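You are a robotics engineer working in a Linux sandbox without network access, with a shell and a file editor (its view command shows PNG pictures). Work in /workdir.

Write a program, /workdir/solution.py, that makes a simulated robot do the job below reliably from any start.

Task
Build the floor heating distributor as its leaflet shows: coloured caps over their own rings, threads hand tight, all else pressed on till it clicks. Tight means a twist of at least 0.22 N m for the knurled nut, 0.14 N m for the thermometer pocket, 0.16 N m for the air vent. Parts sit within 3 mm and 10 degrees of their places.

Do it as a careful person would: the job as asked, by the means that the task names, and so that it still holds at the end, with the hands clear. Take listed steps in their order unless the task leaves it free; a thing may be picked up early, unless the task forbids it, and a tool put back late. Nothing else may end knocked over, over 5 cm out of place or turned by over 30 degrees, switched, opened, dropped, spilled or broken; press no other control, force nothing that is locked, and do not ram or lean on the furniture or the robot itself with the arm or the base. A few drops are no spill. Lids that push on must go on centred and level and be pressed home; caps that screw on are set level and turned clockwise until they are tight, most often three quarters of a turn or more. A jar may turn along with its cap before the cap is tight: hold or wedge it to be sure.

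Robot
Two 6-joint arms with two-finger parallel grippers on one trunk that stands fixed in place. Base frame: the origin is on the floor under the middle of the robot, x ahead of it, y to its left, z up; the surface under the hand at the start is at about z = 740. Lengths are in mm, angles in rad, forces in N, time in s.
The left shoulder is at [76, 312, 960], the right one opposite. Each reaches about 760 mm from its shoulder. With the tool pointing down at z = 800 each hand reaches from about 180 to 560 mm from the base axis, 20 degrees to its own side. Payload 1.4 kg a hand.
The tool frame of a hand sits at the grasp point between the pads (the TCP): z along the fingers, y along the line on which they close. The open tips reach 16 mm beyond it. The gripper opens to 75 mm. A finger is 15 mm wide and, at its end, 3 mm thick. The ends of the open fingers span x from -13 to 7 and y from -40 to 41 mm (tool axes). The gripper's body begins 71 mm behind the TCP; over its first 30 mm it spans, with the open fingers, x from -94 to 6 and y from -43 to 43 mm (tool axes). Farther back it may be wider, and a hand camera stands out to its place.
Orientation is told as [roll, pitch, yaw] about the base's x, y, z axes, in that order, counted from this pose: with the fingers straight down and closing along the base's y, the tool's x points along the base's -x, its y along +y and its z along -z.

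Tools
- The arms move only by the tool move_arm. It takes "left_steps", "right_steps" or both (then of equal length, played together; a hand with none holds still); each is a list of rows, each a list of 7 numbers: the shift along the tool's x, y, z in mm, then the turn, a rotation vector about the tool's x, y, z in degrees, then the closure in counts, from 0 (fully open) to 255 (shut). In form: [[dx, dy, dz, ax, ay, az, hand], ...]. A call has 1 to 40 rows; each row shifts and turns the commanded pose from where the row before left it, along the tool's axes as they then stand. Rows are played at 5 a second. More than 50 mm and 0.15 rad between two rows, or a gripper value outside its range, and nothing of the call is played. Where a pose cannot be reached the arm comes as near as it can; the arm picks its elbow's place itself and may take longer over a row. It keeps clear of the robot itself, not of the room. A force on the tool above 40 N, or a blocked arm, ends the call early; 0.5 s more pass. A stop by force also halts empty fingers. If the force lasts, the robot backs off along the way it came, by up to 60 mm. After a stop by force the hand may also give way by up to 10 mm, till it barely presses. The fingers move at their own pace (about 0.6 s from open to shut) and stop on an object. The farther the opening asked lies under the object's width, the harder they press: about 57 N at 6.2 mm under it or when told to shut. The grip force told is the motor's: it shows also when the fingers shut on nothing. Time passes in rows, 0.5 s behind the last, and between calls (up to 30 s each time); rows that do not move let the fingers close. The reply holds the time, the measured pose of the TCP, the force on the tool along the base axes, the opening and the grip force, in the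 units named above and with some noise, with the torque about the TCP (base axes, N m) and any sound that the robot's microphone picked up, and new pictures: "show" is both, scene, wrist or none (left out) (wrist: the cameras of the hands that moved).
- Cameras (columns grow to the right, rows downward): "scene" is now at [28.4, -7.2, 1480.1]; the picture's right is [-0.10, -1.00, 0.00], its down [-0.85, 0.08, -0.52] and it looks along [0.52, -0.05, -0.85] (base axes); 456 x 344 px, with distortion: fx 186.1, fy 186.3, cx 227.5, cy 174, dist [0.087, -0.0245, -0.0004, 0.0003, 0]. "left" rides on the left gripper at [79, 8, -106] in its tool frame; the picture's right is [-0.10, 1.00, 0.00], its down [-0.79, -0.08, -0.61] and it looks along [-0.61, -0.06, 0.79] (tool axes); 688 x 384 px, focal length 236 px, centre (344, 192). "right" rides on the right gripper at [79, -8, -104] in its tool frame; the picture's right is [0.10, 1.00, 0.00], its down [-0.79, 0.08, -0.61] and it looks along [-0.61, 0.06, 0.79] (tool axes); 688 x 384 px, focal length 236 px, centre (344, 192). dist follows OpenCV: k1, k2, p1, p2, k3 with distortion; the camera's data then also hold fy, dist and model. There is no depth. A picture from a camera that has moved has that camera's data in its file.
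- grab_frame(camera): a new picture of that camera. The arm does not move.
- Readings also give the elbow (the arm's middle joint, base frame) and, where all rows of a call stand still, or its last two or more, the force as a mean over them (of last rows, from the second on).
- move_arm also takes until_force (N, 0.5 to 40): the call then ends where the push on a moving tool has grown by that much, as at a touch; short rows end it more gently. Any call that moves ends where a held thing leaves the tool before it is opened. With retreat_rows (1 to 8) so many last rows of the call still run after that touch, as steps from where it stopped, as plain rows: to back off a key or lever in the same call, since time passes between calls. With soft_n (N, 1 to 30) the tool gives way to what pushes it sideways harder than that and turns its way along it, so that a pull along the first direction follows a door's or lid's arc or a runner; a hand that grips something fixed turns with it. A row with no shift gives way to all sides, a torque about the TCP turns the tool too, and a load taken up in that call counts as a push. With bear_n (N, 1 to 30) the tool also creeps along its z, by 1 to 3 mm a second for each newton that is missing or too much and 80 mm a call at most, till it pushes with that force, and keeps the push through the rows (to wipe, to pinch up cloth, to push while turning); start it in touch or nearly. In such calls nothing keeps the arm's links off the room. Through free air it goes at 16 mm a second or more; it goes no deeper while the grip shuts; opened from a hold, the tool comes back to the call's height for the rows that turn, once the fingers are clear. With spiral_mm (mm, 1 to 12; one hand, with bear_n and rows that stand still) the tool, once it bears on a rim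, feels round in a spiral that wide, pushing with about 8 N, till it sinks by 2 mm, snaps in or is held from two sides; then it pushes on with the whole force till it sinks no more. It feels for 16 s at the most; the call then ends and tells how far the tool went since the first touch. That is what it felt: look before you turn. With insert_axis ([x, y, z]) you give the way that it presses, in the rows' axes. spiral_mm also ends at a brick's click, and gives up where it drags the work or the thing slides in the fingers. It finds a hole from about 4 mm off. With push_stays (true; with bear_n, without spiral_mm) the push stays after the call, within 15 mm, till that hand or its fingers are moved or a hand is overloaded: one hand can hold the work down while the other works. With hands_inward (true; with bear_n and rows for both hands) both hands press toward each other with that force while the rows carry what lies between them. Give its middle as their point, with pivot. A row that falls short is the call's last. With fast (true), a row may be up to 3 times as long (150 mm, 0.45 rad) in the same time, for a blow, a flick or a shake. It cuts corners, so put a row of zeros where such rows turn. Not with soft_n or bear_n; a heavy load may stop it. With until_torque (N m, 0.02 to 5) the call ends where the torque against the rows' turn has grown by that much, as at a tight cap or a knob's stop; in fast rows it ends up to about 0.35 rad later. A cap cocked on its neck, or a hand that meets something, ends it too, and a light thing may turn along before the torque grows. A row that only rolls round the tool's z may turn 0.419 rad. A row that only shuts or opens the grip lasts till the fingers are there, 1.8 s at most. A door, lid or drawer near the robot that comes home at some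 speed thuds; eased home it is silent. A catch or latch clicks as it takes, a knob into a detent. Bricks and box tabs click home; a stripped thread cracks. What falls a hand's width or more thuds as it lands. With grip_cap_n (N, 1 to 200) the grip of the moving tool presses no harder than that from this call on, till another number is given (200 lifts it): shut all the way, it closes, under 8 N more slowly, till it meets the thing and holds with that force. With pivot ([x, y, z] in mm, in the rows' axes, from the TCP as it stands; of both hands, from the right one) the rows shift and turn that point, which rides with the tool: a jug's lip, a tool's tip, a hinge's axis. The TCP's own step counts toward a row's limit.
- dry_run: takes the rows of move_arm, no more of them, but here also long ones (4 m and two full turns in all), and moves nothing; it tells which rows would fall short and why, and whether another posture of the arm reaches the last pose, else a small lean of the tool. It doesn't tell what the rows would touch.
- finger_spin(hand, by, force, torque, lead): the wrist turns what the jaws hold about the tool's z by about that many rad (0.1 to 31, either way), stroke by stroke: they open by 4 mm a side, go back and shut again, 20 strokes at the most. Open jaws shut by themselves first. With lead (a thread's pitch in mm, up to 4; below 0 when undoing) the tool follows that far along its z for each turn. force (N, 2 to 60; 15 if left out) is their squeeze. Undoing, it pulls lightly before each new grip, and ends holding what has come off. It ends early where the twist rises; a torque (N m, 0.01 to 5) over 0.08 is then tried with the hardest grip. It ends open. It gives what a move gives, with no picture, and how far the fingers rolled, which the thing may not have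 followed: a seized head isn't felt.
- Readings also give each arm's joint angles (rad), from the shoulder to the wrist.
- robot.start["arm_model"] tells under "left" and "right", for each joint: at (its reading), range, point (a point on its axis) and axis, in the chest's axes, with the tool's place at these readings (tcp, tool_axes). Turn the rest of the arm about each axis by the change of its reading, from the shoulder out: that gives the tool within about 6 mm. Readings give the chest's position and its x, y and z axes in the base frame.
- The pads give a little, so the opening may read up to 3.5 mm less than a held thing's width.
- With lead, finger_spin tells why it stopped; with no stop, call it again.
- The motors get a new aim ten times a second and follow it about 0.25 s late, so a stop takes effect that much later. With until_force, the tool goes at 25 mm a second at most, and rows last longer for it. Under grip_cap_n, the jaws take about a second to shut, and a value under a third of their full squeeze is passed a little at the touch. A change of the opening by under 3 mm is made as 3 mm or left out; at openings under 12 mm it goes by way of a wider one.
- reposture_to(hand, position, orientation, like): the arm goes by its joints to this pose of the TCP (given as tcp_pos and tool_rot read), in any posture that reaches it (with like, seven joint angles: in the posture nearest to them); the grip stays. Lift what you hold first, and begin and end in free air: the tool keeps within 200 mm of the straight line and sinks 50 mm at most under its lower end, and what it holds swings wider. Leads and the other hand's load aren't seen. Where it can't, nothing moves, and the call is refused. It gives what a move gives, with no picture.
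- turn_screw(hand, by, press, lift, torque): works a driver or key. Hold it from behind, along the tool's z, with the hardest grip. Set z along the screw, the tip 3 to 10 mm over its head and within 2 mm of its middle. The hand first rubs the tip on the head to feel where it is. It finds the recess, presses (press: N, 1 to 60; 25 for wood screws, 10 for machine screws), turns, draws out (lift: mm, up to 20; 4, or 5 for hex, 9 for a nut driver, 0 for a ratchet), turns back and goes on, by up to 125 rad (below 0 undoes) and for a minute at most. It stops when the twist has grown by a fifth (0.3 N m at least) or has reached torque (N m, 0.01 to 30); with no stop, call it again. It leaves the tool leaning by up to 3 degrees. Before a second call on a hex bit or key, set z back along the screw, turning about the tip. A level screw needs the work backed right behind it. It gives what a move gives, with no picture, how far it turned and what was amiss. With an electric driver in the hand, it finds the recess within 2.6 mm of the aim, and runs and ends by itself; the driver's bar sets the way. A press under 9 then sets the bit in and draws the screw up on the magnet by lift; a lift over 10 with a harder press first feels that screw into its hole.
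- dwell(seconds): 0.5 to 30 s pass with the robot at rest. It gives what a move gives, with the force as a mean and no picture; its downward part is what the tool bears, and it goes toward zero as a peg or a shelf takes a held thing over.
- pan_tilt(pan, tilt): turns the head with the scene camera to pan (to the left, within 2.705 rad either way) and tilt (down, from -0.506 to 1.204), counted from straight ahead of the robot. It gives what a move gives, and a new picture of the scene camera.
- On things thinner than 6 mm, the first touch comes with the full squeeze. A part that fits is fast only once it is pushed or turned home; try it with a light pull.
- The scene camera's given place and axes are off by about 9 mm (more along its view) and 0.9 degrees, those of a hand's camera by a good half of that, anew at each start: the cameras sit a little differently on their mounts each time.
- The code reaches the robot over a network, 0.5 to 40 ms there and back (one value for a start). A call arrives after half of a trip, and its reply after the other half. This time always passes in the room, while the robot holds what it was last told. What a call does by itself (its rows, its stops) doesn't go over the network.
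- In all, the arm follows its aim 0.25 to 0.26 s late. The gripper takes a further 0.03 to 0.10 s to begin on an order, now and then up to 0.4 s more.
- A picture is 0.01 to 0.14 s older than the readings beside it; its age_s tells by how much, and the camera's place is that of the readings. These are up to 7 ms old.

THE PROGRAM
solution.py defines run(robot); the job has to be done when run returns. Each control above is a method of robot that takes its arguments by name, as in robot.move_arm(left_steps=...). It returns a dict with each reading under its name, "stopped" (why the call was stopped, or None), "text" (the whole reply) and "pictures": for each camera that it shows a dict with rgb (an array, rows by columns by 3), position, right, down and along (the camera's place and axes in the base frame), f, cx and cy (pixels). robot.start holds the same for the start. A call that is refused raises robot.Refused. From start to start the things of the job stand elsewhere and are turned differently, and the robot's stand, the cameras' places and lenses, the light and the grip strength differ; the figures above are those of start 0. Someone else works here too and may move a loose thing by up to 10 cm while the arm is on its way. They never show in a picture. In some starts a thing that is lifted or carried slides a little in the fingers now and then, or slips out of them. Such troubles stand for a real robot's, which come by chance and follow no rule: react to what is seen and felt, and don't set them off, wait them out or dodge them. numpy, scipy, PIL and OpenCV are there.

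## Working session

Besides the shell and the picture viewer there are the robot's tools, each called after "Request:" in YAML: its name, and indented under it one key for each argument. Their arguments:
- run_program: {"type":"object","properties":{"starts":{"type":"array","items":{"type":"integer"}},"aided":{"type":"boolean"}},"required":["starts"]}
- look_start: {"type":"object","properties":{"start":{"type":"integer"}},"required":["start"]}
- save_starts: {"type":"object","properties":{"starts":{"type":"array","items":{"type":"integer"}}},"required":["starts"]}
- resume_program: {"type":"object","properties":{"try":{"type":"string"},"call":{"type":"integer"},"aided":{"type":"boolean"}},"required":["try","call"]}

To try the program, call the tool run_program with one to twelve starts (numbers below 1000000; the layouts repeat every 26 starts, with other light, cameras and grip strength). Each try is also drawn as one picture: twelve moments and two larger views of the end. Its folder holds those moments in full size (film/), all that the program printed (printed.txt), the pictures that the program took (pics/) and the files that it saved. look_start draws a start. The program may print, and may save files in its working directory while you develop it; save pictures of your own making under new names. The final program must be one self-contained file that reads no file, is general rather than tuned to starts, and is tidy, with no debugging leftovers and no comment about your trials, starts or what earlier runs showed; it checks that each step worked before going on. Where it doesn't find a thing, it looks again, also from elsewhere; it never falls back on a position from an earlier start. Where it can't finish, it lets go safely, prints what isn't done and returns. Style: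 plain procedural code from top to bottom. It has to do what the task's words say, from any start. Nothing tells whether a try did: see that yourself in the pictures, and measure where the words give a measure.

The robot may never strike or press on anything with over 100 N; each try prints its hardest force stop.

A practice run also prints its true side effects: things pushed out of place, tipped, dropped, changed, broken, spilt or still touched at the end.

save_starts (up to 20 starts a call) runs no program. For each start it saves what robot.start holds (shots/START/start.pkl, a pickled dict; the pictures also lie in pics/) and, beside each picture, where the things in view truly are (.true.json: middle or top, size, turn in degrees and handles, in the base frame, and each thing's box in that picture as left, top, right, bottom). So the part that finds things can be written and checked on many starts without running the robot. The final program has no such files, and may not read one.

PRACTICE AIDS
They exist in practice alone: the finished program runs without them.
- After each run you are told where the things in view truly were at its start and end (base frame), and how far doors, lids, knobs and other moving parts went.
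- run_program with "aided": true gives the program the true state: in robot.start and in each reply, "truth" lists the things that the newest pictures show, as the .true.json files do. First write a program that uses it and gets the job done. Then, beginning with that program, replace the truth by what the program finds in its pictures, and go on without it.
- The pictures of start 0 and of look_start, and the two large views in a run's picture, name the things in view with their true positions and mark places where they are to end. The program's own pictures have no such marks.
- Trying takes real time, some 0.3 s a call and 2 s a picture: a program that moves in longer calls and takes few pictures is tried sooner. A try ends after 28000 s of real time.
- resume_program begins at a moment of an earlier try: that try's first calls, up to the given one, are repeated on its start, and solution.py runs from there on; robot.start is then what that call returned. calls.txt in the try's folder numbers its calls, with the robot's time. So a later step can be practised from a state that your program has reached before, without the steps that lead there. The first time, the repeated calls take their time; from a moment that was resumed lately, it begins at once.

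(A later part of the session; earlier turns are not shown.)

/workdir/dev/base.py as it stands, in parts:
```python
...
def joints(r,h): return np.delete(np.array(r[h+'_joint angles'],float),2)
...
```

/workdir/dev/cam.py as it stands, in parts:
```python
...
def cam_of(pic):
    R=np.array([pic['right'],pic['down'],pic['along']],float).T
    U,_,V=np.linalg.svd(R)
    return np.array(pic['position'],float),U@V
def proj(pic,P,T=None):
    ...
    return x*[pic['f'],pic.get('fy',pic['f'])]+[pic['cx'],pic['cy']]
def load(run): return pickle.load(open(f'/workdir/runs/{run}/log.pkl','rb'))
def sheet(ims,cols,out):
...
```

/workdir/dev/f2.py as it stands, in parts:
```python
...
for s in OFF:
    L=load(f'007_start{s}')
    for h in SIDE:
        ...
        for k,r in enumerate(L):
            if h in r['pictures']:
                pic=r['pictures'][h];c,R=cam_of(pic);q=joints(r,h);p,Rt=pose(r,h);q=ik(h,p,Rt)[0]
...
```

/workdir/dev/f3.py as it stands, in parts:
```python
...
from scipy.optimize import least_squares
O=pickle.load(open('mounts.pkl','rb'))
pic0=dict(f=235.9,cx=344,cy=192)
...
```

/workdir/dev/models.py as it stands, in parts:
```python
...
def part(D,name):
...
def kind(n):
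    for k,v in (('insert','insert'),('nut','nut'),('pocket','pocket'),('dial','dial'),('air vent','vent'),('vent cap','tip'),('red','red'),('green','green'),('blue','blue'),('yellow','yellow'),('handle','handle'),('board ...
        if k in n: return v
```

View /workdir/v/a.png

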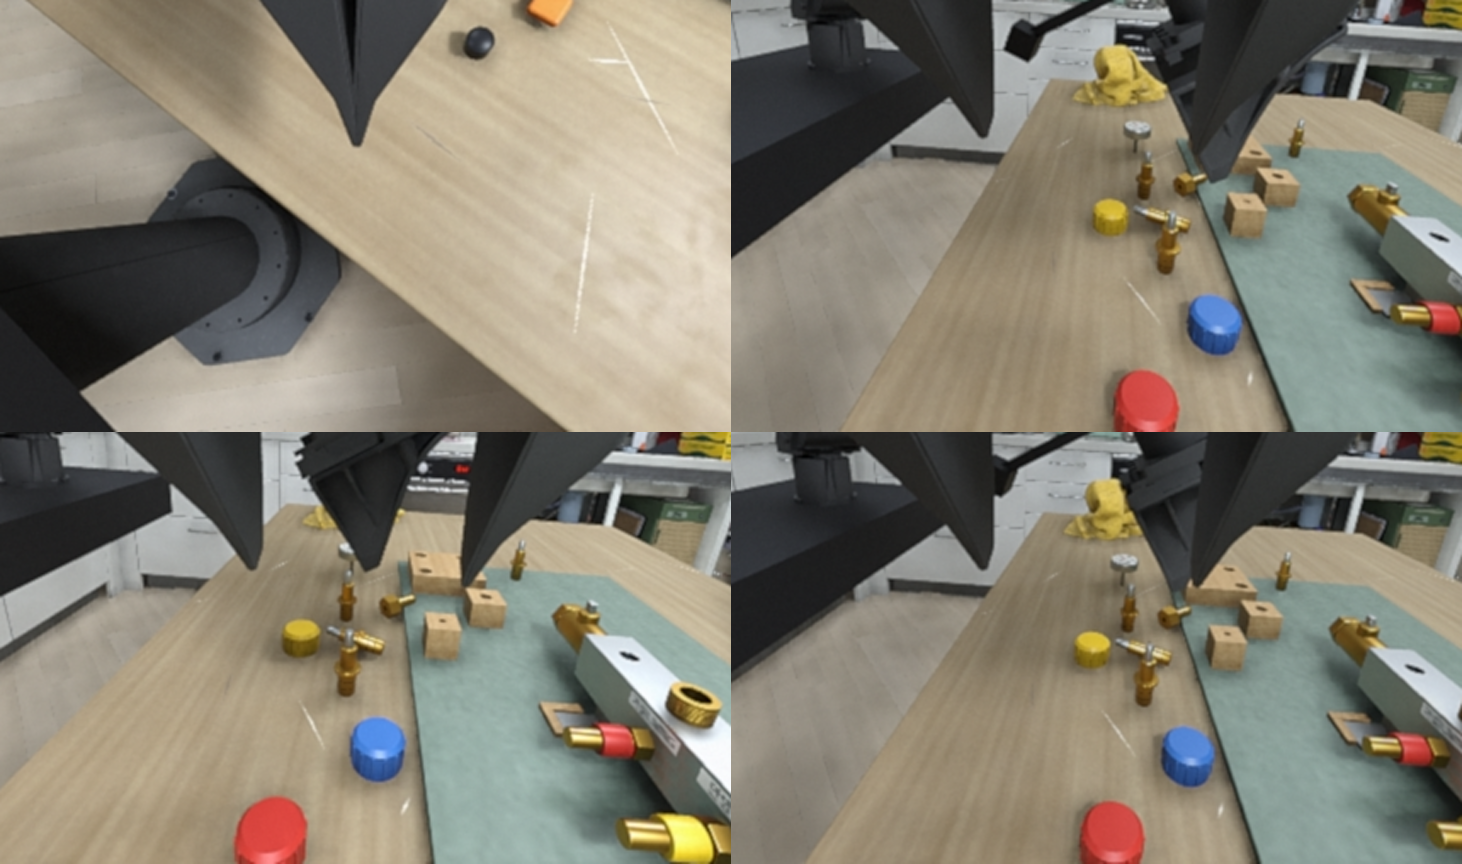

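```bash
mkdir -p /workdir/src && cd /workdir/src && cat > a_head.py <<'E'
"""Builds the floor heating distributor of the leaflet with both arms.

Everything is worked out in the distributor's frame: the origin lies on the board under the middle
of the bar, x points away from the robot, y to its left and z up.  Lengths are in mm, angles in rad.
A pose is a 4 x 4 matrix; a part's own z runs from its lower end to its upper end.
"""
from types import SimpleNamespace as Record

import cv2
import numpy as np

DEG = np.pi / 180
EX, EY, EZ = np.eye(3)


# ---------------------------------------------------------------------------------------- geometry

def spin(vector):
    return cv2.Rodrigues(np.asarray(vector, float))[0]


def spin_of(R):
    axis = np.array([R[2, 1] - R[1, 2], R[0, 2] - R[2, 0], R[1, 0] - R[0, 1]]) / 2
    sine, cosine = np.linalg.norm(axis), (np.trace(R[:3, :3]) - 1) / 2
    if cosine < -0.99:
        return cv2.Rodrigues(np.ascontiguousarray(R[:3, :3]))[0].ravel()
    return axis * np.arctan2(sine, cosine) / max(sine, 1e-12)


def frame(place=(0, 0, 0), turn=(0, 0, 0)):
    T = np.eye(4)
    T[:3, :3] = turn if np.ndim(turn) == 2 else spin(turn)
    T[:3, 3] = place
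    return T


def inverse(T):
    return frame(-T[:3, :3].T @ T[:3, 3], T[:3, :3].T)


def carry(T, points):
    return np.asarray(points, float) @ T[:3, :3].T + T[:3, 3]


def nudge(x):
    return frame(x[:3], x[3:6])


def change(A, B):
    """The shift and turn from pose A to pose B, in A's axes."""
    D = inverse(A) @ B
    return np.r_[D[:3, 3], spin_of(D)]


def unit(v):
    v = np.asarray(v, float)
    return v / (np.linalg.norm(v, axis=-1, keepdims=True) + 1e-12)


def length(v):
    return np.linalg.norm(v, axis=-1)


def angle(a, b):
    return np.arccos(np.clip(unit(a) @ unit(b), -1, 1))


def shifted(T, by):
    return frame(by) @ T


def turned(T, about, turn):
    return frame(about, turn) @ frame(-np.asarray(about, float)) @ T


def raised(T, by):
    return shifted(T, (0, 0, by))


# ------------------------------------------------------------------- solids made of convex pieces

def lathe(stuff, profile, T=np.eye(4), sides=20):
    """A turned body from its (radius, height) profile; with few sides, a prism over these flats."""
    a = (np.arange(sides) + 0.5) * 2 * np.pi / sides
    grow = 1.006 if sides > 8 else 1 / np.cos(np.pi / sides)
    rings = [carry(T, np.c_[grow * r * np.cos(a), grow * r * np.sin(a), np.full(sides, h)]) for r, h in profile]
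    return [(stuff, rings[k], rings[k + 1]) for k in range(len(rings) - 1) if profile[k + 1][1] > profile[k][1]]


def block(stuff, x0, x1, y0, y1, z0, z1, T=np.eye(4)):
    low, high = (carry(T, [[x0, y0, z], [x1, y0, z], [x1, y1, z], [x0, y1, z]]) for z in (z0, z1))
    return [(stuff, low, high)]


def bore(radius, T):
    """The mouth of a hole that opens along the z of T."""
    return lathe('bore', [(radius, -0.05), (radius, 0.05)], T)


def moved(pieces, T):
    return [(stuff, carry(T, low), carry(T, high)) for stuff, low, high in pieces]


def solid(pieces):
    """Faces, edges and bounding balls of a list of (stuff, lower ring, upper ring)."""
    planes, balls, ends, faces, stuffs = [], [], [], [], []
    for stuff, low, high in pieces:
        n = len(low)
        nxt = np.roll(np.arange(n), -1)
        middle = (low.mean(0) + high.mean(0)) / 2
        normals = unit(np.vstack([np.cross(low[nxt] + high[nxt] - low - high, high + high[nxt] - low - low[nxt])]
                                 + [np.cross(ring - ring.mean(0), ring[nxt] - ring.mean(0)).sum(0)
                                    for ring in (high, low)]))
        at = np.vstack([low, high[0], low[0]])
        normals *= np.sign(((at - middle) * normals).sum(1))[:, None]
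        planes.append(np.c_[normals, (normals * at).sum(1)])
        balls.append([*middle, length(np.vstack([low, high]) - middle).max()])
        side, top, bottom = normals[:n], np.tile(normals[n], (n, 1)), np.tile(normals[n + 1], (n, 1))
        edges = [(high, high[nxt], top, side), (low, low[nxt], bottom, side), (low[nxt], high[nxt], side, side[nxt])]
        for a, b, one, other in edges[:1] if stuff == 'bore' else edges:
            ends.append(np.stack([a, b], 1))
            faces.append(np.stack([one, other], 1))
            stuffs += [stuff] * n
    faces = np.vstack(faces)
    return Record(pieces=pieces, planes=planes, balls=np.array(balls), ends=np.vstack(ends), faces=faces,
                  stuff=np.array(stuffs), sharp=(faces[:, 0] * faces[:, 1]).sum(1) < 0.75)


def hidden(shape, points, eye, slack=0.25):
    """Which of the points the shape hides from the eye."""
    out = np.zeros(len(points), bool)
    rays, centres = eye - points, shape.balls[:, :3]
    square = (rays * rays).sum(1)[:, None] + 1e-9
    ahead = rays @ centres.T - (rays * points).sum(1)[:, None]
    t = np.clip(ahead / square, 0, 1)
    apart = (points * points).sum(1)[:, None] - 2 * points @ centres.T + (centres * centres).sum(1)
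    near = apart - 2 * t * ahead + t * t * square < (shape.balls[:, 3] + 1) ** 2
    for k in np.flatnonzero(near.any(0)):
        i, planes = np.flatnonzero(near[:, k] & ~out), shape.planes[k]
        rate = rays[i] @ planes[:, :3].T + 1e-9
        t = (planes[:, 3] - slack - points[i] @ planes[:, :3].T) / rate
        out[i[np.where(rate < 0, t, 0).max(1) < np.where(rate > 0, t, 1).min(1)]] = True
    return out
E
cat > b_models.py <<'E'


# ------------------------------------------------------------------------ the things of this job

TABLE = -9.0
BOARD = (-160.0, 168.0, -424.0, 474.0)
BAR_TOP, SEAT_TOP = 55.4, 69.7
COLOURS = ('red', 'yellow', 'green', 'blue')
SEATS = (93.0, 31.0, -31.0, -93.0)
POCKET_Y, VENT_Y, SPINDLE_Y = 155.0, -155.0, 218.0
# The wooden holders: x, y, half width, height, bore radius, offset of the bores.
HOLDERS = ((-100, 405, 46.8, 26, 8.4, 30), (-70, 300, 18.6, 30, 6.4, 0), (-130, 230, 15.4, 33, 3.4, 0),
           (-65, -245, 18.5, 13.5, 6.1, 0))


def distributor():
    pieces = block('steel', -20, 20, -185, 185, 16.2, BAR_TOP)
    for colour, y in zip(COLOURS, SEATS):
        pieces += lathe('brass', [(11.9, BAR_TOP), (11.9, SEAT_TOP)], frame((0, y, 0)))
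        pieces += bore(7.3, frame((0, y, SEAT_TOP)))
        outlet = frame((0, y, 31.3), -90 * DEG * EY)
        pieces += lathe('brass', [(8.3, 20), (8.3, 33)], outlet, 6) + lathe(colour, [(9.3, 33), (9.3, 51.3)], outlet)
        pieces += lathe('brass', [(6.1, 51.3), (6.1, 69.8)], outlet)
    pieces += bore(5.9, frame((0, POCKET_Y, BAR_TOP))) + bore(5.9, frame((0, VENT_Y, BAR_TOP)))
    pipe, neck = frame((0, 0, 35.7), -90 * DEG * EX), frame((0, SPINDLE_Y, 0))
    pieces += lathe('brass', [(15.4, 185), (15.4, 241.2)], pipe) + lathe('brass', [(15.1, 241.2), (15.1, 252.7)], pipe, 6)
    return pieces + lathe('brass', [(8.6, 35.7), (8.6, 59.4)], neck) + block('steel', -3.4, 3.4, -3.4, 3.4, 59.4, 69.2, neck)


def board():
    pieces = block('board', *BOARD, TABLE, 0)
    for x, y, half, height, radius, offset in HOLDERS:
        pieces += block('wood', x - half, x + half, y - half, y + half, 0, height)
        for dx, dy in {(a * offset, b * offset) for a in (1, -1) for b in (1, -1)}:
            pieces += bore(radius, frame((x + dx, y + dy, height)))
    return pieces


FIXTURE = solid(distributor() + board())

# A finger's sections along the tool's z: z, x of the edge near the camera, x of the far edge, thickness.
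FINGER = np.array([[13, 7.0, -6.7, 1.4], [4, 7.0, -15.0, 3.3], [-5, 6.9, -21.5, 4.8], [-18, 8.7, -29.7, 6.1],
                   [-30, 8.4, -37.5, 11.6], [-50, 9.0, -53.0, 19.3]])
OPEN = 75.0


def gripper(width):
    """The gripper's pieces in the tool's axes, at this opening."""
    sections = [(-72, 9, -62, 26), (-56, 9, -57, 24), *FINGER[::-1], (16, 3, -4, 1.2)]
    pieces = block('black', -94, 8, -52, 52, -101, -68)
    for side in (1, -1):
        rings = [np.array([[near, 0, z], [near, thick, z], [far, thick, z], [far, 0, z]]) for z, near, far, thick in sections]
        rings = [(ring + width / 2 * EY) * (1, side, 1) for ring in rings]
        pieces += [('black', low, high) for low, high in zip(rings, rings[1:])]
    return pieces
E
cat > c_arm.py <<'E'


# ------------------------------------------------------------------------------------ the two arms

JOINT_LOW = np.array([-2.583, -1.536, 0.035, -1.536, 0.035, -2.059])
JOINT_HIGH = np.array([3.019, 2.059, 3.054, 1.536, 3.107, 2.059])
LINK_MASS = np.array([0, 1.47, 0.98, 0.47, 0.40, 0.9])
DOWN = np.diag([-1.0, 1, -1])
# How far an arm may differ from its drawing: joint zeros, sag under each joint's load, its foot, its camera.
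ERROR_SPREAD = np.r_[[0.04] * 6, 0.001, 0.003, 0.003, 0.01, 0.02, 0.01, 15, 15, 8, [0.02] * 3, [1.2] * 3, [0.006] * 3]


def chain(side, q):
    """The tool's pose for these joint angles, with a point and the axis of each joint."""
    points = np.array([[60, 0, 960], [80, 0, 960], [80, 0, 1224], [20, 0, 1469], [20, 0, 1543], [20, 0, 1543.0]])
    points += 300 * side * EY
    axes = np.array([-side * EZ, EY, EY, EY, -side * EX, EY])
    R, t = np.eye(3), np.zeros(3)
    for k in range(6):
        step = spin(axes[k] * q[k])
        t, points[k], axes[k] = t + R @ (points[k] - step @ points[k]), R @ points[k] + t, R @ axes[k]
        R = R @ step
    return frame(t, R) @ frame((64, 133.7 * side, 1543), side * 90 * DEG * EX), points, axes


def joints_for(side, T):
    """The elbow-up joint angles for this pose of the tool, and by how much the arm is short of straight."""
    wrist = carry(T, (-44, 0, -166.3)) - (60, 300 * side, 960)
    heading = np.arctan2(wrist[1], wrist[0])
    x, _, z = (spin(-heading * EZ) @ T[:3, :3]).T
    pitch = np.arctan2(z[0], z[2]) % (2 * np.pi)
    out, up = np.hypot(*wrist[:2]) - 20 - 74 * np.sin(pitch), wrist[2] - 74 * np.cos(pitch)
    upper, fore = 264, np.hypot(60, 245)
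    cosine = (out ** 2 + up ** 2 - upper ** 2 - fore ** 2) / (2 * upper * fore)
    bend = np.arccos(np.clip(cosine, -1, 1))
    shoulder = np.arctan2(out, up) - np.arctan2(fore * np.sin(bend), upper + fore * np.cos(bend))
    elbow = bend + np.arctan2(60, 245)
    cos, sin = np.cos(pitch), np.sin(pitch)
    roll = np.arctan2(x[1] * (sin * z[0] + cos * z[2]) - z[1] * (sin * x[0] + cos * x[2]), cos * x[0] - sin * x[2])
    q = [-side * heading, shoulder, elbow, pitch - shoulder - elbow, np.arccos(np.clip(-side * z[1], -1, 1)), -side * roll]
    return np.array(q), bend - 5 * max(cosine - 1, 0)


def joint_loads(side, q):
    """The torque of the arm's own weight about each joint, in N m."""
    T, points, axes = chain(side, q)
    centres = np.vstack([(points[:5] + points[1:]) / 2, carry(T, (-25, 0, -85))])
    lever = np.cumsum((centres * LINK_MASS[:, None])[::-1], 0)[::-1] - points * np.cumsum(LINK_MASS[::-1])[::-1, None]
    return 9.81e-3 * (lever[:, 0] * axes[:, 1] - lever[:, 1] * axes[:, 0])


def foot(arm):
    """From the robot's base frame, as this arm has it, to the distributor's frame."""
    shoulder = frame((60, 300 * arm.side, 920))
    return arm.stand @ shoulder @ nudge(arm.errors[12:18]) @ inverse(shoulder)


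def true_joints(arm, q):
    return q + arm.errors[:6] + arm.errors[6:12] * joint_loads(arm.side, q)


def true_pose(arm, q):
    """Where the tool truly is when the motors read q."""
    return foot(arm) @ chain(arm.side, true_joints(arm, q))[0] @ arm.local


def motor_joints(arm, T):
    """What the motors must read for the tool to be at T, and the room left to the joints' ends."""
    q, bend = joints_for(arm.side, inverse(foot(arm)) @ T @ inverse(arm.local))
    read = 2 * q - true_joints(arm, q)
    return read, min((np.minimum(q, read) - JOINT_LOW).min(), (JOINT_HIGH - np.maximum(q, read)).min(),
                     min(bend, bend + read[2] - q[2]) - 0.2)


def room(arm, T):
    return motor_joints(arm, T)[1]


def tool_pose(arm):
    return true_pose(arm, arm.q)


def camera_mount(arm):
    return arm.mount @ nudge(arm.errors[18:24])


def shoulder_of(arm):
    return carry(foot(arm), (60, 300 * arm.side, 960))


def heading_to(arm, place):
    away = np.asarray(place[:2]) - shoulder_of(arm)[:2]
    return np.arctan2(away[1], away[0])


def leaning(place, heading, tilt):
    """The tool's pose with level jaws and the fingers leaning from straight down toward the heading."""
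    return frame(place, spin(heading * EZ) @ spin(-tilt * EY) @ DOWN)


def new_arm(name, side):
    mount = frame((79.3, 7.6 * side, -106.3), spin((90 + 5.6 * side) * DEG * EZ) @ spin(-37.7 * DEG * EX))
    return Record(name=name, side=side, mount=mount, stand=np.eye(4), errors=np.zeros(24), local=np.eye(4),
                  sightings=[], grip=0, part=None, hold=None)


def take_readings(job, reply):
    job.reply = reply
    for arm in job.arms:
        roll, pitch, yaw = reply[arm.name + '_tool_rot']
        arm.read = frame(reply[arm.name + '_tcp_pos'], spin(yaw * EZ) @ spin(pitch * EY) @ spin(roll * EX) @ DOWN)
        arm.q = joints_for(arm.side, arm.read)[0]
        arm.width = reply[arm.name + '_gripper_width']
        arm.force = np.array(reply[arm.name + '_contact_force'])
        arm.torque = np.array(reply[arm.name + '_ft_torque'])


def fit_arm(arm):
    """Finds the arm's errors from all pictures in which its camera's true pose was seen."""
    arm.local = np.eye(4)
    for _ in range(3 if len(arm.sightings) < 8 else 1):
        terms = []
        for q, seen, doubt in arm.sightings:
            T, points, axes = chain(arm.side, true_joints(arm, q))
            camera = T @ camera_mount(arm)
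            R, place = camera[:3, :3], camera[:3, 3]
            by_joint = np.vstack([R.T @ np.cross(axes, place - points).T, R.T @ axes.T])
            by_foot = np.block([[R.T, R.T @ np.cross(np.eye(3), place - (60, 300 * arm.side, 920)).T],
                                [np.zeros((3, 3)), R.T]])
            slope = np.hstack([by_joint, by_joint * joint_loads(arm.side, q), by_foot, np.eye(6)])
            miss = change(foot(arm) @ camera, seen) + slope @ arm.errors
            terms.append((slope, miss, np.linalg.inv(doubt + np.diag(PLAY ** 2))))
        trust = np.ones(len(terms))
        for _ in range(6):
            normal = np.diag(ERROR_SPREAD ** -2.0) + sum(t * J.T @ W @ J for t, (J, _, W) in zip(trust, terms))
            errors = np.linalg.solve(normal, sum(t * J.T @ W @ e for t, (J, e, W) in zip(trust, terms)))
            trust = np.array([1 / (1 + (e - J @ errors) @ W @ (e - J @ errors) / 12) for J, e, W in terms])
        arm.errors = errors
    slope, miss, weight = terms[-1]
    mount = camera_mount(arm)
    arm.local = mount @ nudge(PLAY ** 2 * (weight @ (miss - slope @ errors))) @ inverse(mount)


PLAY = np.r_[[0.6] * 3, [0.002] * 3]


# -------------------------------------------------------------------------------------------- rows

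def counts(width):
    return int(np.clip(round(255 * (1 - width / OPEN)), 0, 255))


def rows_through(arm, poses):
    """The rows that take the tool from its present reading through these poses as the motors read them."""
    steps = [change(a, b) for a, b in zip([arm.read, *poses], poses)]
    return [[*map(float, step[:3]), *map(float, step[3:] / DEG), arm.grip] for step in steps]


def play(job, arm, rows, **options):
    """Plays rows, in as many calls as they need; tells why it was stopped, if it was."""
    for first in range(0, len(rows), 40):
        extra = options if first + 40 >= len(rows) else {k: v for k, v in options.items() if k != 'show'}
        take_readings(job, job.robot.move_arm(**{arm.name + '_steps': rows[first:first + 40]}, **extra))
        if job.reply['stopped']:
            break
    return job.reply['stopped']


def still(arm, n=1):
    return [[0, 0, 0, 0, 0, 0, arm.grip]] * n


def straight(A, B, pace):
    """Poses along the straight way from A to B, pace mm apart at the most."""
    step = change(A, B)
    n = int(max(1, np.ceil(length(step[:3]) / pace), np.ceil(length(step[3:]) / min(0.13, pace / 150))))
    return [A @ nudge(step * k / n) for k in range(1, n + 1)]


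def swing(arm, q0, q1, pace):
    """Joint angles along the way from q0 to q1 by the joints."""
    ends = [chain(arm.side, q0 + (q1 - q0) * k / 8)[0] for k in range(9)]
    steps = np.array([change(a, b) for a, b in zip(ends, ends[1:])])
    n = int(np.ceil(8 * max(length(steps[:, :3]).max() / pace, length(steps[:, 3:]).max() / 0.125, 0.1)))
    return [q0 + (q1 - q0) * k / n for k in range(1, n + 1)]


def as_read(arm, T):
    return chain(arm.side, motor_joints(arm, T)[0])[0]


def glide(job, arm, *goals, pace=10, rest=1, **options):
    """Moves the tool in straight lines through the goals."""
    poses = [T for A, B in zip([tool_pose(arm), *goals], goals) for T in straight(A, B, pace)]
    return play(job, arm, rows_through(arm, [as_read(arm, T) for T in poses]) + still(arm, rest), **options)


def arrive(job, arm, goal, pace=10, within=0.6, **options):
    """Glides to the goal and takes up what the soft joints fall short by."""
    stopped = glide(job, arm, goal, pace=pace)
    for _ in range(2):
        if stopped or length(change(tool_pose(arm), goal)[:3]) < within:
            break
        stopped = glide(job, arm, goal)
    return stopped


def set_grip(job, arm, width, force=None):
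    arm.grip = counts(width)
    options = {} if force is None else {'grip_cap_n': force}
    return play(job, arm, still(arm, 2), **options)
E
cat > d_see.py <<'E'


# ------------------------------------------------------------------- fitting solids to picture edges

def new_view(picture):
    view = Record(rgb=picture['rgb'], focal=np.array([picture['f'], picture.get('fy', picture['f'])]),
                  centre=np.array([picture['cx'], picture['cy']]) - 0.5, dist=picture.get('dist'))
    view.lab = cv2.cvtColor(view.rgb.astype(np.float32) / 255, cv2.COLOR_RGB2Lab)
    smooth = cv2.GaussianBlur(view.lab, (0, 0), 0.7) * np.float32([1, 1.5, 1.5])
    view.slopes = [cv2.Scharr(smooth, -1, 1, 0) / 32, cv2.Scharr(smooth, -1, 0, 1) / 32]
    view.masked = np.zeros(view.rgb.shape[:2], bool)
    return view


def project(view, points):
    """Pixels of points given in the camera's axes."""
    flat = points[..., :2] / np.maximum(points[..., 2:], 1.0)
    if view.dist is not None:
        r2 = np.minimum((flat ** 2).sum(-1, keepdims=True), 4)
        flat = flat * (1 + view.dist[0] * r2 + view.dist[1] * r2 * r2)
    return flat * view.focal + view.centre


def in_sight(view, points):
    """Which points, given in the camera's axes, lie in the free part of the picture."""
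    uv = project(view, points)
    ok = (points[:, 2] > 25) & (uv > 2).all(1) & (uv < np.array(view.masked.shape[::-1]) - 3).all(1)
    ok[ok] = ~view.masked[tuple(uv[ok, ::-1].round().astype(int).T)]
    return ok


def sample(image, uv):
    uv = np.atleast_3d(uv.T).T.astype(np.float32) if uv.ndim == 2 else uv.astype(np.float32)
    return cv2.remap(image, uv[..., 0], uv[..., 1], cv2.INTER_CUBIC, borderMode=cv2.BORDER_CONSTANT)


def cover(view, pieces, T, grow=0):
    """The pixels that the pieces cover; T leads from their axes to the camera's."""
    mask = np.zeros(view.masked.shape, np.uint8)
    for _, low, high in pieces:
        corners = carry(T, np.vstack([low, high]))
        if corners[:, 2].max() > 25:
            uv = np.clip(project(view, corners), -3000, 3000)
            cv2.fillConvexPoly(mask, cv2.convexHull((uv * 8).round().astype(np.int32)), 1, shift=3)
    if grow:
        mask = cv2.dilate(mask, cv2.getStructuringElement(cv2.MORPH_ELLIPSE, (2 * grow + 1,) * 2))
    return mask > 0


def outline(view, shape, T, others=(), spacing=2.5):
    """Samples of the shape's visible edges; others are (shape, pose in the camera's axes) that may hide them."""
    eye = inverse(T)[:3, 3]
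    facing = (shape.faces * (eye - shape.ends.mean(1))[:, None]).sum(2) > 0
    rim = facing[:, 0] != facing[:, 1]
    edge = np.flatnonzero((rim | (facing.all(1) & shape.sharp)) & ((shape.stuff != 'bore') | facing[:, 0]))
    ends = carry(T, shape.ends[edge])
    full = length(ends[:, 1] - ends[:, 0]) * view.focal[0] / np.maximum(ends[:, :, 2].mean(1), 60)
    seen = length(np.diff(project(view, ends), axis=1)[:, 0])
    run = np.r_[0, np.cumsum(np.where(ends[:, :, 2].min(1) > 30, np.minimum(seen, 3 * full), full))] / spacing
    at = np.arange(0.5, run[-1])
    k = np.searchsorted(run, at) - 1
    edge = edge[k]
    along = shape.ends[edge, 1] - shape.ends[edge, 0]
    points = shape.ends[edge, 0] + along * ((at - run[k]) / (run[k + 1] - run[k]))[:, None]
    ok = in_sight(view, carry(T, points))
    ok[ok] = ~hidden(shape, points[ok], eye)
    for other, pose in others:
        back = inverse(pose)
        ok[ok] = ~hidden(other, carry(back @ T, points[ok]), back[:3, 3], -0.3)
    edge, along, points = edge[ok], along[ok], points[ok]
    uv = project(view, carry(T, points))
    normal = unit((project(view, carry(T, points + 0.2 * unit(along))) - uv)[:, ::-1] * (1, -1))
    outward = project(view, carry(T, points + 0.2 * shape.faces[edge].sum(1))) - uv
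    normal *= np.where((normal * outward).sum(1) < 0, -1, 1)[:, None]
    return Record(points=points, uv=uv, normal=normal, stuff=shape.stuff[edge], rim=rim[edge])


def edge_strength(along, across):
    return np.clip(along - 1.5 * across - 0.4, 0, None) / (along + 3)


def crossings(view, uv, normal, reach):
    """The picture's edges that are met along each normal: their offsets and strengths."""
    steps = np.arange(-reach, reach + 0.1, 0.5)
    gx, gy = (sample(slope, uv[:, None] + steps[None, :, None] * normal[:, None]) for slope in view.slopes)
    nx, ny = normal[:, 0, None, None], normal[:, 1, None, None]
    along, across = length(gx * nx + gy * ny), length(gy * nx - gx * ny)
    before, here, after = along[:, :-2], along[:, 1:-1], along[:, 2:]
    peak = (here > before) & (here >= after)
    offset = steps[1:-1] + peak * 0.25 * (before - after) / np.minimum(before - 2 * here + after, -1e-6)
    return offset, peak * edge_strength(here, across[:, 1:-1])


def settle(sights, spread, blurs):
    """Draws outlines onto the pictures' edges.

    Each sight is (view, A, B, edges): A @ nudge(x) @ B leads from the shape's axes to the camera's, and
    edges(view, T) gives its outline.  Tells x, the share of the outlines that met an edge, and x's precision."""
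    x, prior = np.zeros(6), np.diag(np.asarray(spread, float) ** -2)
    for blur in blurs:
        terms = []
        for view, A, B, edges in sights:
            o = edges(view, A @ nudge(x) @ B)
            if len(o.uv) >= 6:
                slope = [((project(view, carry(A @ nudge(x + d) @ B, o.points)) - o.uv) * o.normal).sum(1) / d.sum()
                         for d in np.diag([0.1] * 3 + [0.001] * 3)]
                terms.append((np.array(slope).T, *crossings(view, o.uv, o.normal, 3 * blur + 1)))
        if not terms:
            return x, 0.0, 0 * prior
        slope, offset, strength = (np.vstack(column) for column in zip(*terms))
        step = np.zeros(6)
        for _ in range(6):
            miss = offset - (slope @ step)[:, None]
            weight = strength * np.exp(-0.5 * (miss / blur) ** 2)
            total = weight.sum(1) + 1e-9
            trust = total / (total + 0.1) / max(blur, 1)
            precision = slope.T @ (slope * trust[:, None])
            pull = slope.T @ (trust * (weight * miss).sum(1) / total) - prior @ (x + step)
            step += np.linalg.solve(precision + prior, pull)
        x = x + step
    return x, weight.max(1).mean(), precision


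def edges_of(shape, others=(), spacing=2.5):
    return lambda view, T: outline(view, shape, T, others, spacing)


# ------------------------------------------------------------------------------------- calibration

def finger_edges(view, T):
    """The outline of the open fingers: the near edge of each back and the far edge of each pad."""
    z, near, far, thick = FINGER.T
    wires = [(np.c_[near, OPEN / 2 + thick, z], 1), (np.c_[far, np.full(6, OPEN / 2), z][:5], -1)]
    points, normal = [], []
    for wire, outward in wires:
        for side in (1, -1):
            for a, b in zip(wire * (1, side, 1), wire[1:] * (1, side, 1)):
                (ua, va), (ub, vb) = project(view, carry(T, [a, b]))
                points += list(np.linspace(a, b, 9)[:-1] + (b - a) / 16)
                normal += [unit([vb - va, ua - ub]) * outward * side] * 8
    return Record(points=np.array(points), uv=project(view, carry(T, points)), normal=np.array(normal))


def fit_mount(arm, pictures):
    """Finds where the camera sits from how it sees the open fingers, the one dark thing in all pictures."""
    light = np.percentile([p['rgb'].max(2) for p in pictures], 80, axis=0).astype(np.uint8)
    view = new_view(dict(pictures[0], rgb=np.dstack([light] * 3)))
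    light = cv2.GaussianBlur(np.log(light + np.float32(20)), (0, 0), 1.5)
    to_camera = inverse(arm.mount)
    o = finger_edges(view, to_camera)
    shifts = np.stack(np.meshgrid(*[np.arange(-22, 23, 2.0)] * 3), -1).reshape(-1, 3)
    uv = project(view, carry(to_camera, o.points) + shifts[:, None])
    contrast = sample(light, uv + 3 * o.normal) - sample(light, uv - 3 * o.normal)
    to_camera = shifted(to_camera, shifts[contrast.mean(1).argmax()])
    x, fit, _ = settle([(view, np.eye(4), to_camera, finger_edges)], [5] * 3 + [0.003] * 3, (3, 2, 1.2, 0.8, 0.8))
    if fit > 0.4:
        arm.mount = inverse(nudge(x) @ to_camera)
    return fit > 0.4


def find_stand(picture):
    """The robot's base frame in the distributor's frame, from the green board in the scene picture."""
    view = new_view(picture)
    axes = np.array([picture['right'], picture['down'], picture['along']]).T
    cell, x0, y0 = 5.0, 200.0, -900.0
    x, y = np.meshgrid(np.arange(x0, 1150, cell), np.arange(y0, 900, cell), indexing='ij')
    ground = np.stack([x, y, np.full(x.shape, 749.0)], -1)
    lab = sample(view.lab, project(view, (ground - picture['position']) @ axes))
    green = cv2.GaussianBlur(np.clip(-lab[..., 1] - 0.15 * lab[..., 2], -6, 6), (0, 0), 1)
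    best = (-np.inf,)
    for yaw in np.arange(-20, 21, 2) * DEG:
        i, j = np.meshgrid(np.arange(-70, 71), np.arange(-120, 121), indexing='ij')
        u, v = cell * (i * np.cos(yaw) + j * np.sin(yaw)), cell * (j * np.cos(yaw) - i * np.sin(yaw))
        outside = np.maximum.reduce([BOARD[0] - u, u - BOARD[1], BOARD[2] - v, v - BOARD[3]])
        pattern = np.where(np.abs(outside) < 45, -np.sign(outside), 0) * (u < 100)
        score = cv2.filter2D(green, -1, pattern.astype(np.float32), borderType=cv2.BORDER_CONSTANT)
        i, j = np.unravel_index(score.argmax(), score.shape)
        best = max(best, (score[i, j], x0 + cell * i, y0 + cell * j, yaw))
    return inverse(frame((best[1], best[2], 749), best[3] * EZ))


def search_fixture(view, camera, reach=36):
    """The likeliest poses of the camera near a rough one, by sliding the fixture's outline over the picture."""
    gx, gy = view.slopes
    maps = []
    for a in np.arange(8) * np.pi / 8:
        along = length(gx * np.cos(a) + gy * np.sin(a))
        strength = cv2.GaussianBlur(edge_strength(along, length(gy * np.cos(a) - gx * np.sin(a))), (0, 0), 1.2)
        maps.append(np.pad((strength - cv2.blur(strength, (15, 15))) * ~view.masked, reach + 50))
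    o = outline(view, FIXTURE, inverse(camera), spacing=6)
    bins = (np.arctan2(o.normal[:, 1], o.normal[:, 0]) / (np.pi / 8)).round().astype(int) % 8
    size, found = 2 * reach + 1, []
    for roll in np.arange(-6, 6.1, 1.5) * DEG:
        for ahead in (-24, -12, 0, 12, 24):
            tried = camera @ nudge([0, 0, ahead, 0, 0, roll])
            uv = np.clip(project(view, carry(inverse(tried), o.points)).round().astype(int) + 50,
                         0, np.array(view.masked.shape[::-1]) + 99)
            score = sum((maps[k][v:v + size, u:u + size] for k, (u, v) in zip(bins, uv)), np.zeros((size, size), np.float32))
            v, u = np.unravel_index(score.argmax(), score.shape)
            found.append((score.max(), tried @ nudge([0, 0, 0, (v - reach) / 290, (reach - u) / 290, 0])))
    return [pose for _, pose in sorted(found, key=lambda item: -item[0])[:4]]


def locate_camera(job, arm, view):
    """Corrects the arm's errors by the fixture's edges in this view; tells whether they were seen."""
    camera = true_pose(arm, view.q) @ camera_mount(arm)
    others = [(part.kind.shape, inverse(camera) @ pose_of(part)) for part in job.parts if part.pose is not None]
    edges = edges_of(FIXTURE, others, 3)
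    if len(edges(view, inverse(camera)).uv) < 60:
        return False
    if len(arm.sightings) < 5:
        starts, spread, blurs = search_fixture(view, camera), [15] * 3 + [0.05] * 3, (5, 3, 2, 1.2, 0.8, 0.8)
    else:
        starts, spread, blurs = [camera], [2] * 3 + [0.007] * 3, (2.5, 1.5, 1, 0.8)
    fits = [(*settle([(view, np.eye(4), inverse(start), edges)], spread, blurs), start) for start in starts]
    x, fit, precision, start = max(fits, key=lambda item: item[1])
    view.fit = fit
    if fit < 0.25:
        return False
    doubt = np.linalg.inv(precision / 4 + np.diag([30.0 ** -2] * 3 + [0.1 ** -2] * 3))
    arm.sightings.append((view.q, start @ inverse(nudge(x)), doubt))
    fit_arm(arm)
    return True


def hand_view(arm, picture, q, width):
    view = new_view(picture)
    view.q, view.arm = q, arm
    view.masked = cover(view, gripper(width), inverse(arm.mount), 3)
    return view


def look(job, arm):
    """A new view of the hand's camera, with that camera's true pose."""
    view = hand_view(arm, job.robot.grab_frame(camera=arm.name)['pictures'][arm.name], arm.q, arm.width)
    view.located = locate_camera(job, arm, view)
    view.camera = tool_pose(arm) @ camera_mount(arm)
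    return view
E
cat > /workdir/dev/lib.py <<'E'
import glob,pickle,sys,os,time,json
for _f in sorted(glob.glob('/workdir/src/[a-y]_*.py')): exec(compile(open(_f).read(),_f,'exec'))
np.set_printoptions(precision=2,suppress=True,linewidth=200)
def sheet(ims,cols,out='/workdir/v/a.png'):
    w=max(i.shape[1] for i in ims);h=max(i.shape[0] for i in ims)
    W=np.zeros((h*((len(ims)+cols-1)//cols),w*cols,3),np.uint8)
    for k,im in enumerate(ims): W[(k//cols)*h:(k//cols)*h+im.shape[0],(k%cols)*w:(k%cols)*w+im.shape[1]]=im
    cv2.imwrite(out,W[:,:,::-1])
def draw(view,items=(),sc=1,txt='',at=None,half=None,rot=True):
    rgb=view if isinstance(view,np.ndarray) else view.rgb;o=np.zeros(2)
    if at is not None:
        half=np.broadcast_to(half,2);o=np.round(at)-half;rgb=cv2.getRectSubPix(rgb,tuple(int(x) for x in 2*half+1),tuple(map(float,np.round(at))))
    im=cv2.resize(rgb,None,fx=sc,fy=sc,interpolation=cv2.INTER_CUBIC)
    for uv,col in items:
        for u in uv: cv2.circle(im,tuple(((u-o+.5)*sc-.5).round().astype(int)),0 if sc<5 else 1,col,-1)
    if rot: im=im[::-1,::-1].copy()
    if txt: cv2.putText(im,txt,(3,13),0,.45,(0,0,0),3);cv2.putText(im,txt,(3,13),0,.45,(255,255,0),1)
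    return im
def load(run): return pickle.load(open(f'/workdir/runs/{run}/log.pkl','rb'))
def new_job(robot,reply):
    job=Record(robot=robot,arms=[new_arm('left',1),new_arm('right',-1)],parts=[]);take_readings(job,reply);return job
E
cd /workdir/dev; cat > g1.py <<'E'
from lib import *
ims=[]
for s in range(26):
    r=pickle.load(open(f'../shots/{s}/start.pkl','rb'));T=inverse(find_stand(r['pictures']['scene']));print(s,T[:2,3],round(spin_of(T)[2]/DEG),end=' | ')
print()
O=pickle.load(open('mounts.pkl','rb'))
for s in (0,3,8,21):
    L=load(f'007_start{s}');job=new_job(None,L[0])
    st=find_stand(pickle.load(open(f'../shots/{s}/start.pkl','rb'))['pictures']['scene'])
    for arm in job.arms:
        arm.stand=st;R=[r for r in L if arm.name in r['pictures']];t=time.time()
        ok=fit_mount(arm,[r['pictures'][arm.name] for r in R[:6]]);print(s,arm.name,ok,change(O[s,arm.name][1],arm.mount)*[1,1,1,57,57,57],time.time()-t)
        out=[]
        for r in R:
            take_readings(job,r);v=hand_view(arm,r['pictures'][arm.name],arm.q,arm.width);arm.local=np.eye(4);c0=tool_pose(arm);v.fit=0
            ok=locate_camera(job,arm,v);out.append('%.2f/%.1f'%(v.fit,length(change(c0,tool_pose(arm))[:3])))
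        print('  ',*out,time.time()-t);print('  ',arm.errors[:12]/DEG,arm.errors[12:15],arm.errors[15:18]/DEG,arm.errors[18:21])
E
OMP_NUM_THREADS=1 python g1.py
```

```text
0 [710. -70.] 2 | 1 [630. -15.] 2 | 2 [610.  40.] -2 | 3 [675. -85.] -2 | 4 [610. 110.] 2 | 5 [690. -10.] -2 | 6 [635.  35.] 2 | 7 [640. -75.] -2 | 8 [680. -70.] 2 | 9 [620. -75.] 0 | 10 [ 685. -110.] 2 | 11 [580.  45.] 2 | 12 [630.  35.] 2 | 13 [620. -65.] 2 | 14 [620. -25.] -2 | 15 [635.  90.] 2 | 16 [585. -65.] -2 | 17 [685. -45.] 0 | 18 [605.  85.] 2 | 19 [ 655. -135.] -2 | 20 [575. -70.] 2 | 21 [635.  20.] -2 | 22 [680. -45.] 2 | 23 [590. -55.] 2 | 24 [635.  35.] 2 | 25 [645. -15.] 2 | 
0 left True [ 0.03  0.41 -0.58 -0.31 -0.03  0.48] 0.2438192367553711
   0.47/10.3 0.48/1.4 0.50/1.8 0.55/1.8 0.45/1.2 0.44/1.4 0.51/1.2 0.42/0.7 0.46/1.2 0.59/0.3 0.39/0.9 0.44/0.6 0.53/0.7 0.52/0.3 0.46/0.8 0.39/2.2 0.49/0.3 3.2738475799560547
   [-1.79 -0.46 -0.16  1.23 -1.05  1.95  0.    0.04  0.07  0.2  -0.26 -0.  ] [ 12.94 -24.2   -2.75] [ 0.15 -0.45  0.45] [-0.05 -0.26  0.  ]
0 right True [ 0.33  1.83 -0.33  0.11 -0.04 -0.34] 0.20859122276306152
   0.49/32.6 0.46/3.9 0.35/0.5 0.45/4.8 0.42/2.4 0.33/1.5 0.42/1.0 0.38/1.7 0.35/0.4 0.43/1.6 0.39/0.6 0.40/1.3 0.41/2.2 0.41/2.5 0.39/1.0 0.45/1.0 0.41/0.7 2.856036901473999
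   [ 1.48  0.36 -0.49  0.12 -0.85  2.35  0.    0.04  0.11  0.22  0.74  0.  ] [ 29.98 -29.33  -2.19] [ 0.03 -1.3   0.37] [-0.48 -0.92 -0.53]
3 left True [ 0.89  0.27  1.51 -0.34  0.15  0.24] 0.22487425804138184
   0.29/20.6 0.16/0.0 0.24/0.0 0.57/55.5 0.45/4.5 0.43/1.7 0.37/2.0 0.41/0.2 0.50/1.0 0.48/1.3 0.47/2.6 0.49/0.8 0.50/1.5 0.53/0.3 0.46/1.5 0.39/1.7 0.47/1.7 3.855433940887451
   [ 1.2  -0.55  0.31 -1.52 -1.11  1.6   0.    0.05 -0.    0.28 -0.04  0.  ] [-5.32 53.32 -0.26] [ 0.05 -0.51 -0.3 ] [-0.42 -0.42 -0.57]
3 right True [ 0.54  0.14 -0.31  0.06 -0.35 -0.3 ] 0.20320630073547363
   0.34/16.5 0.29/29.0 0.18/0.0 0.45/7.9 0.47/21.6 0.35/20.2 0.13/0.0 0.11/0.0 0.09/0.0 0.14/0.0 0.10/0.0 0.05/0.0 0.11/0.0 0.13/0.0 0.13/0.0 0.05/0.0 0.14/0.0 2.6285221576690674
   [-1.62 -0.2   4.   -1.37  0.12  0.42  0.   -0.27  0.19  0.73 -0.34 -0.  ] [ 0.91 36.61 -8.36] [-1.33  0.74 -0.4 ] [ 1.15 -0.02 -0.08]
8 left True [ 0.24  0.59 -0.25  0.05  0.08  0.11] 0.22445964813232422
   0.44/22.1 0.43/2.2 0.40/0.9 0.52/1.7 0.43/0.7 0.42/1.2 0.49/0.4 0.40/0.8 0.51/0.8 0.48/0.8 0.42/0.3 0.40/0.9 0.48/0.3 0.47/0.8 0.41/0.3 0.37/2.2 0.45/0.4 3.5363922119140625
   [-1.73 -0.38 -0.07 -0.23 -0.52 -0.21  0.    0.03  0.11  0.28 -0.23  0.  ] [-21.61 -26.7   -2.28] [ 0.1  -0.74  0.43] [-0.39 -0.45  0.  ]
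8 right True [ 2.13 -0.68  0.79 -0.25 -0.59 -0.21] 0.21247649192810059
   0.30/14.5 0.44/12.2 0.35/3.1 0.44/2.4 0.47/2.2 0.35/0.7 0.40/1.0 0.37/1.7 0.35/0.4 0.45/1.5 0.40/0.8 0.42/0.6 0.39/1.9 0.43/1.6 0.43/0.4 0.46/0.4 0.43/0.6 3.284541606903076
   [ 1.36 -0.44  0.54  0.02 -1.48 -2.9   0.    0.06  0.06  0.22  0.54 -0.  ] [  1.87 -26.51  -0.37] [-0.04 -0.97  0.34] [-1.06 -0.5  -0.54]
21 left True [ 0.5   0.46 -0.11 -0.08 -0.05  0.33] 0.2313096523284912
   0.47/9.1 0.42/4.0 0.38/1.0 0.47/3.7 0.58/3.0 0.57/0.8 0.41/1.9 0.41/0.8 0.38/0.9 0.51/0.7 0.45/0.6 0.38/1.1 0.49/0.5 0.50/0.8 0.48/1.2 0.54/2.3 0.48/1.4 3.50132417678833
   [ 1.64  0.21 -0.45 -3.2   0.36  3.06  0.    0.05  0.02  0.18 -0.22 -0.  ] [-10.55   7.34  -0.29] [-0.15 -0.87 -0.41] [-0.17 -0.18 -0.91]
21 right True [ 2.93 -2.43  2.65 -0.3  -0.44  0.03] 0.23004412651062012
   0.50/25.3 0.41/5.8 0.35/1.6 0.57/1.8 0.48/1.3 0.31/2.0 0.44/2.2 0.34/1.7 0.31/0.9 0.44/2.0 0.48/1.8 0.46/0.7 0.39/2.5 0.43/1.5 0.41/1.2 0.42/1.1 0.39/0.8 2.7300403118133545
   [-1.53  0.13 -0.19  3.32  0.22 -2.47  0.    0.03  0.04  0.14  1.25 -0.  ] [-3.38  6.75 -1.79] [-0.02 -0.5  -0.38] [-0.75 -0.21 -0.68]
```

```bash
cd /workdir/dev; cat >> lib.py <<'E'
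def truth_all(s):
    seen={}
    for c in ['scene','left','right']:
        for t in json.load(open(f'/workdir/shots/{s%26}/pics/000_{c}.true.json'))['things']: seen[(t['name'],tuple(t['centre']))]=t
    return list(seen.values())
def short(n):
    for k,v in (('insert','insert'),('nut','nut'),('pocket','pocket'),('dial','dial'),('air vent','vent'),('vent cap','tip'),('red','red'),('green','green'),('blue','blue'),('yellow','yellow'),('handle','handle')):
        if k in n: return v
    return n
E
python - <<'E'
from lib import *
import collections
im=np.full((560,1400,3),255,np.uint8);T=collections.defaultdict(list)
col=dict(insert=(200,140,0),nut=(100,100,100),pocket=(120,60,0),dial=(0,200,200),vent=(200,0,200),tip=(0,0,0),red=(255,0,0),green=(0,160,0),blue=(0,0,255),yellow=(220,220,0),handle=(255,120,0))
for s in range(26):
    st=find_stand(pickle.load(open(f'../shots/{s}/start.pkl','rb'))['pictures']['scene'])
    for t in truth_all(s):
        x,y,z=t['centre'];k=short(t['name']);cv2.circle(im,(int(700-y),int(800-x)),5,col[k],-1 if t['tilt']<5 else 2)
        T[k].append((round(t['tilt']),min(np.hypot(x-60,y-300),np.hypot(x-60,y+300)),x,y))
for k,v in T.items(): v=np.array(v);print(k,sorted(collections.Counter(v[:,0].astype(int).tolist()).items()),'D',v[:,1].min().round(),v[:,1].max().round(),'x',v[:,2].min(),v[:,2].max(),'y',v[:,3].min(),v[:,3].max())
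for s in (1,-1):
    for r in (500,600,700): cv2.circle(im,(700-300*s,740),r,(180,180,180),1)
sheet([im],1)
E
```

```text
insert [(0, 94), (2, 1), (3, 1), (81, 4)] D 311.0 667.0 x 365.0 725.0 y 36.0 597.0
nut [(0, 91), (19, 1), (20, 1), (22, 3), (23, 1), (26, 2), (30, 4), (32, 1)] D 224.0 623.0 x 265.0 658.0 y -550.0 -120.0
red [(0, 25), (20, 1)] D 346.0 586.0 x 320.0 571.0 y -139.0 184.0
yellow [(0, 24), (18, 1), (22, 1)] D 314.0 617.0 x 326.0 673.0 y 28.0 466.0
green [(0, 24), (19, 1), (22, 1)] D 281.0 523.0 x 309.0 569.0 y -391.0 0.0
blue [(0, 23), (20, 1), (22, 1), (28, 1)] D 381.0 534.0 x 347.0 528.0 y -163.0 129.0
pocket [(75, 2), (76, 2), (90, 21), (94, 1)] D 341.0 644.0 x 371.0 704.0 y 68.0 581.0
dial [(0, 22), (11, 1), (180, 3)] D 305.0 624.0 x 361.0 655.0 y 14.0 542.0
vent [(0, 10), (90, 16)] D 336.0 607.0 x 392.0 663.0 y -533.0 -129.0
tip [(0, 22), (180, 4)] D 249.0 502.0 x 299.0 542.0 y -343.0 -49.0
handle [(90, 4)] D 350.0 429.0 x 404.0 440.0 y -306.0 -74.0
```

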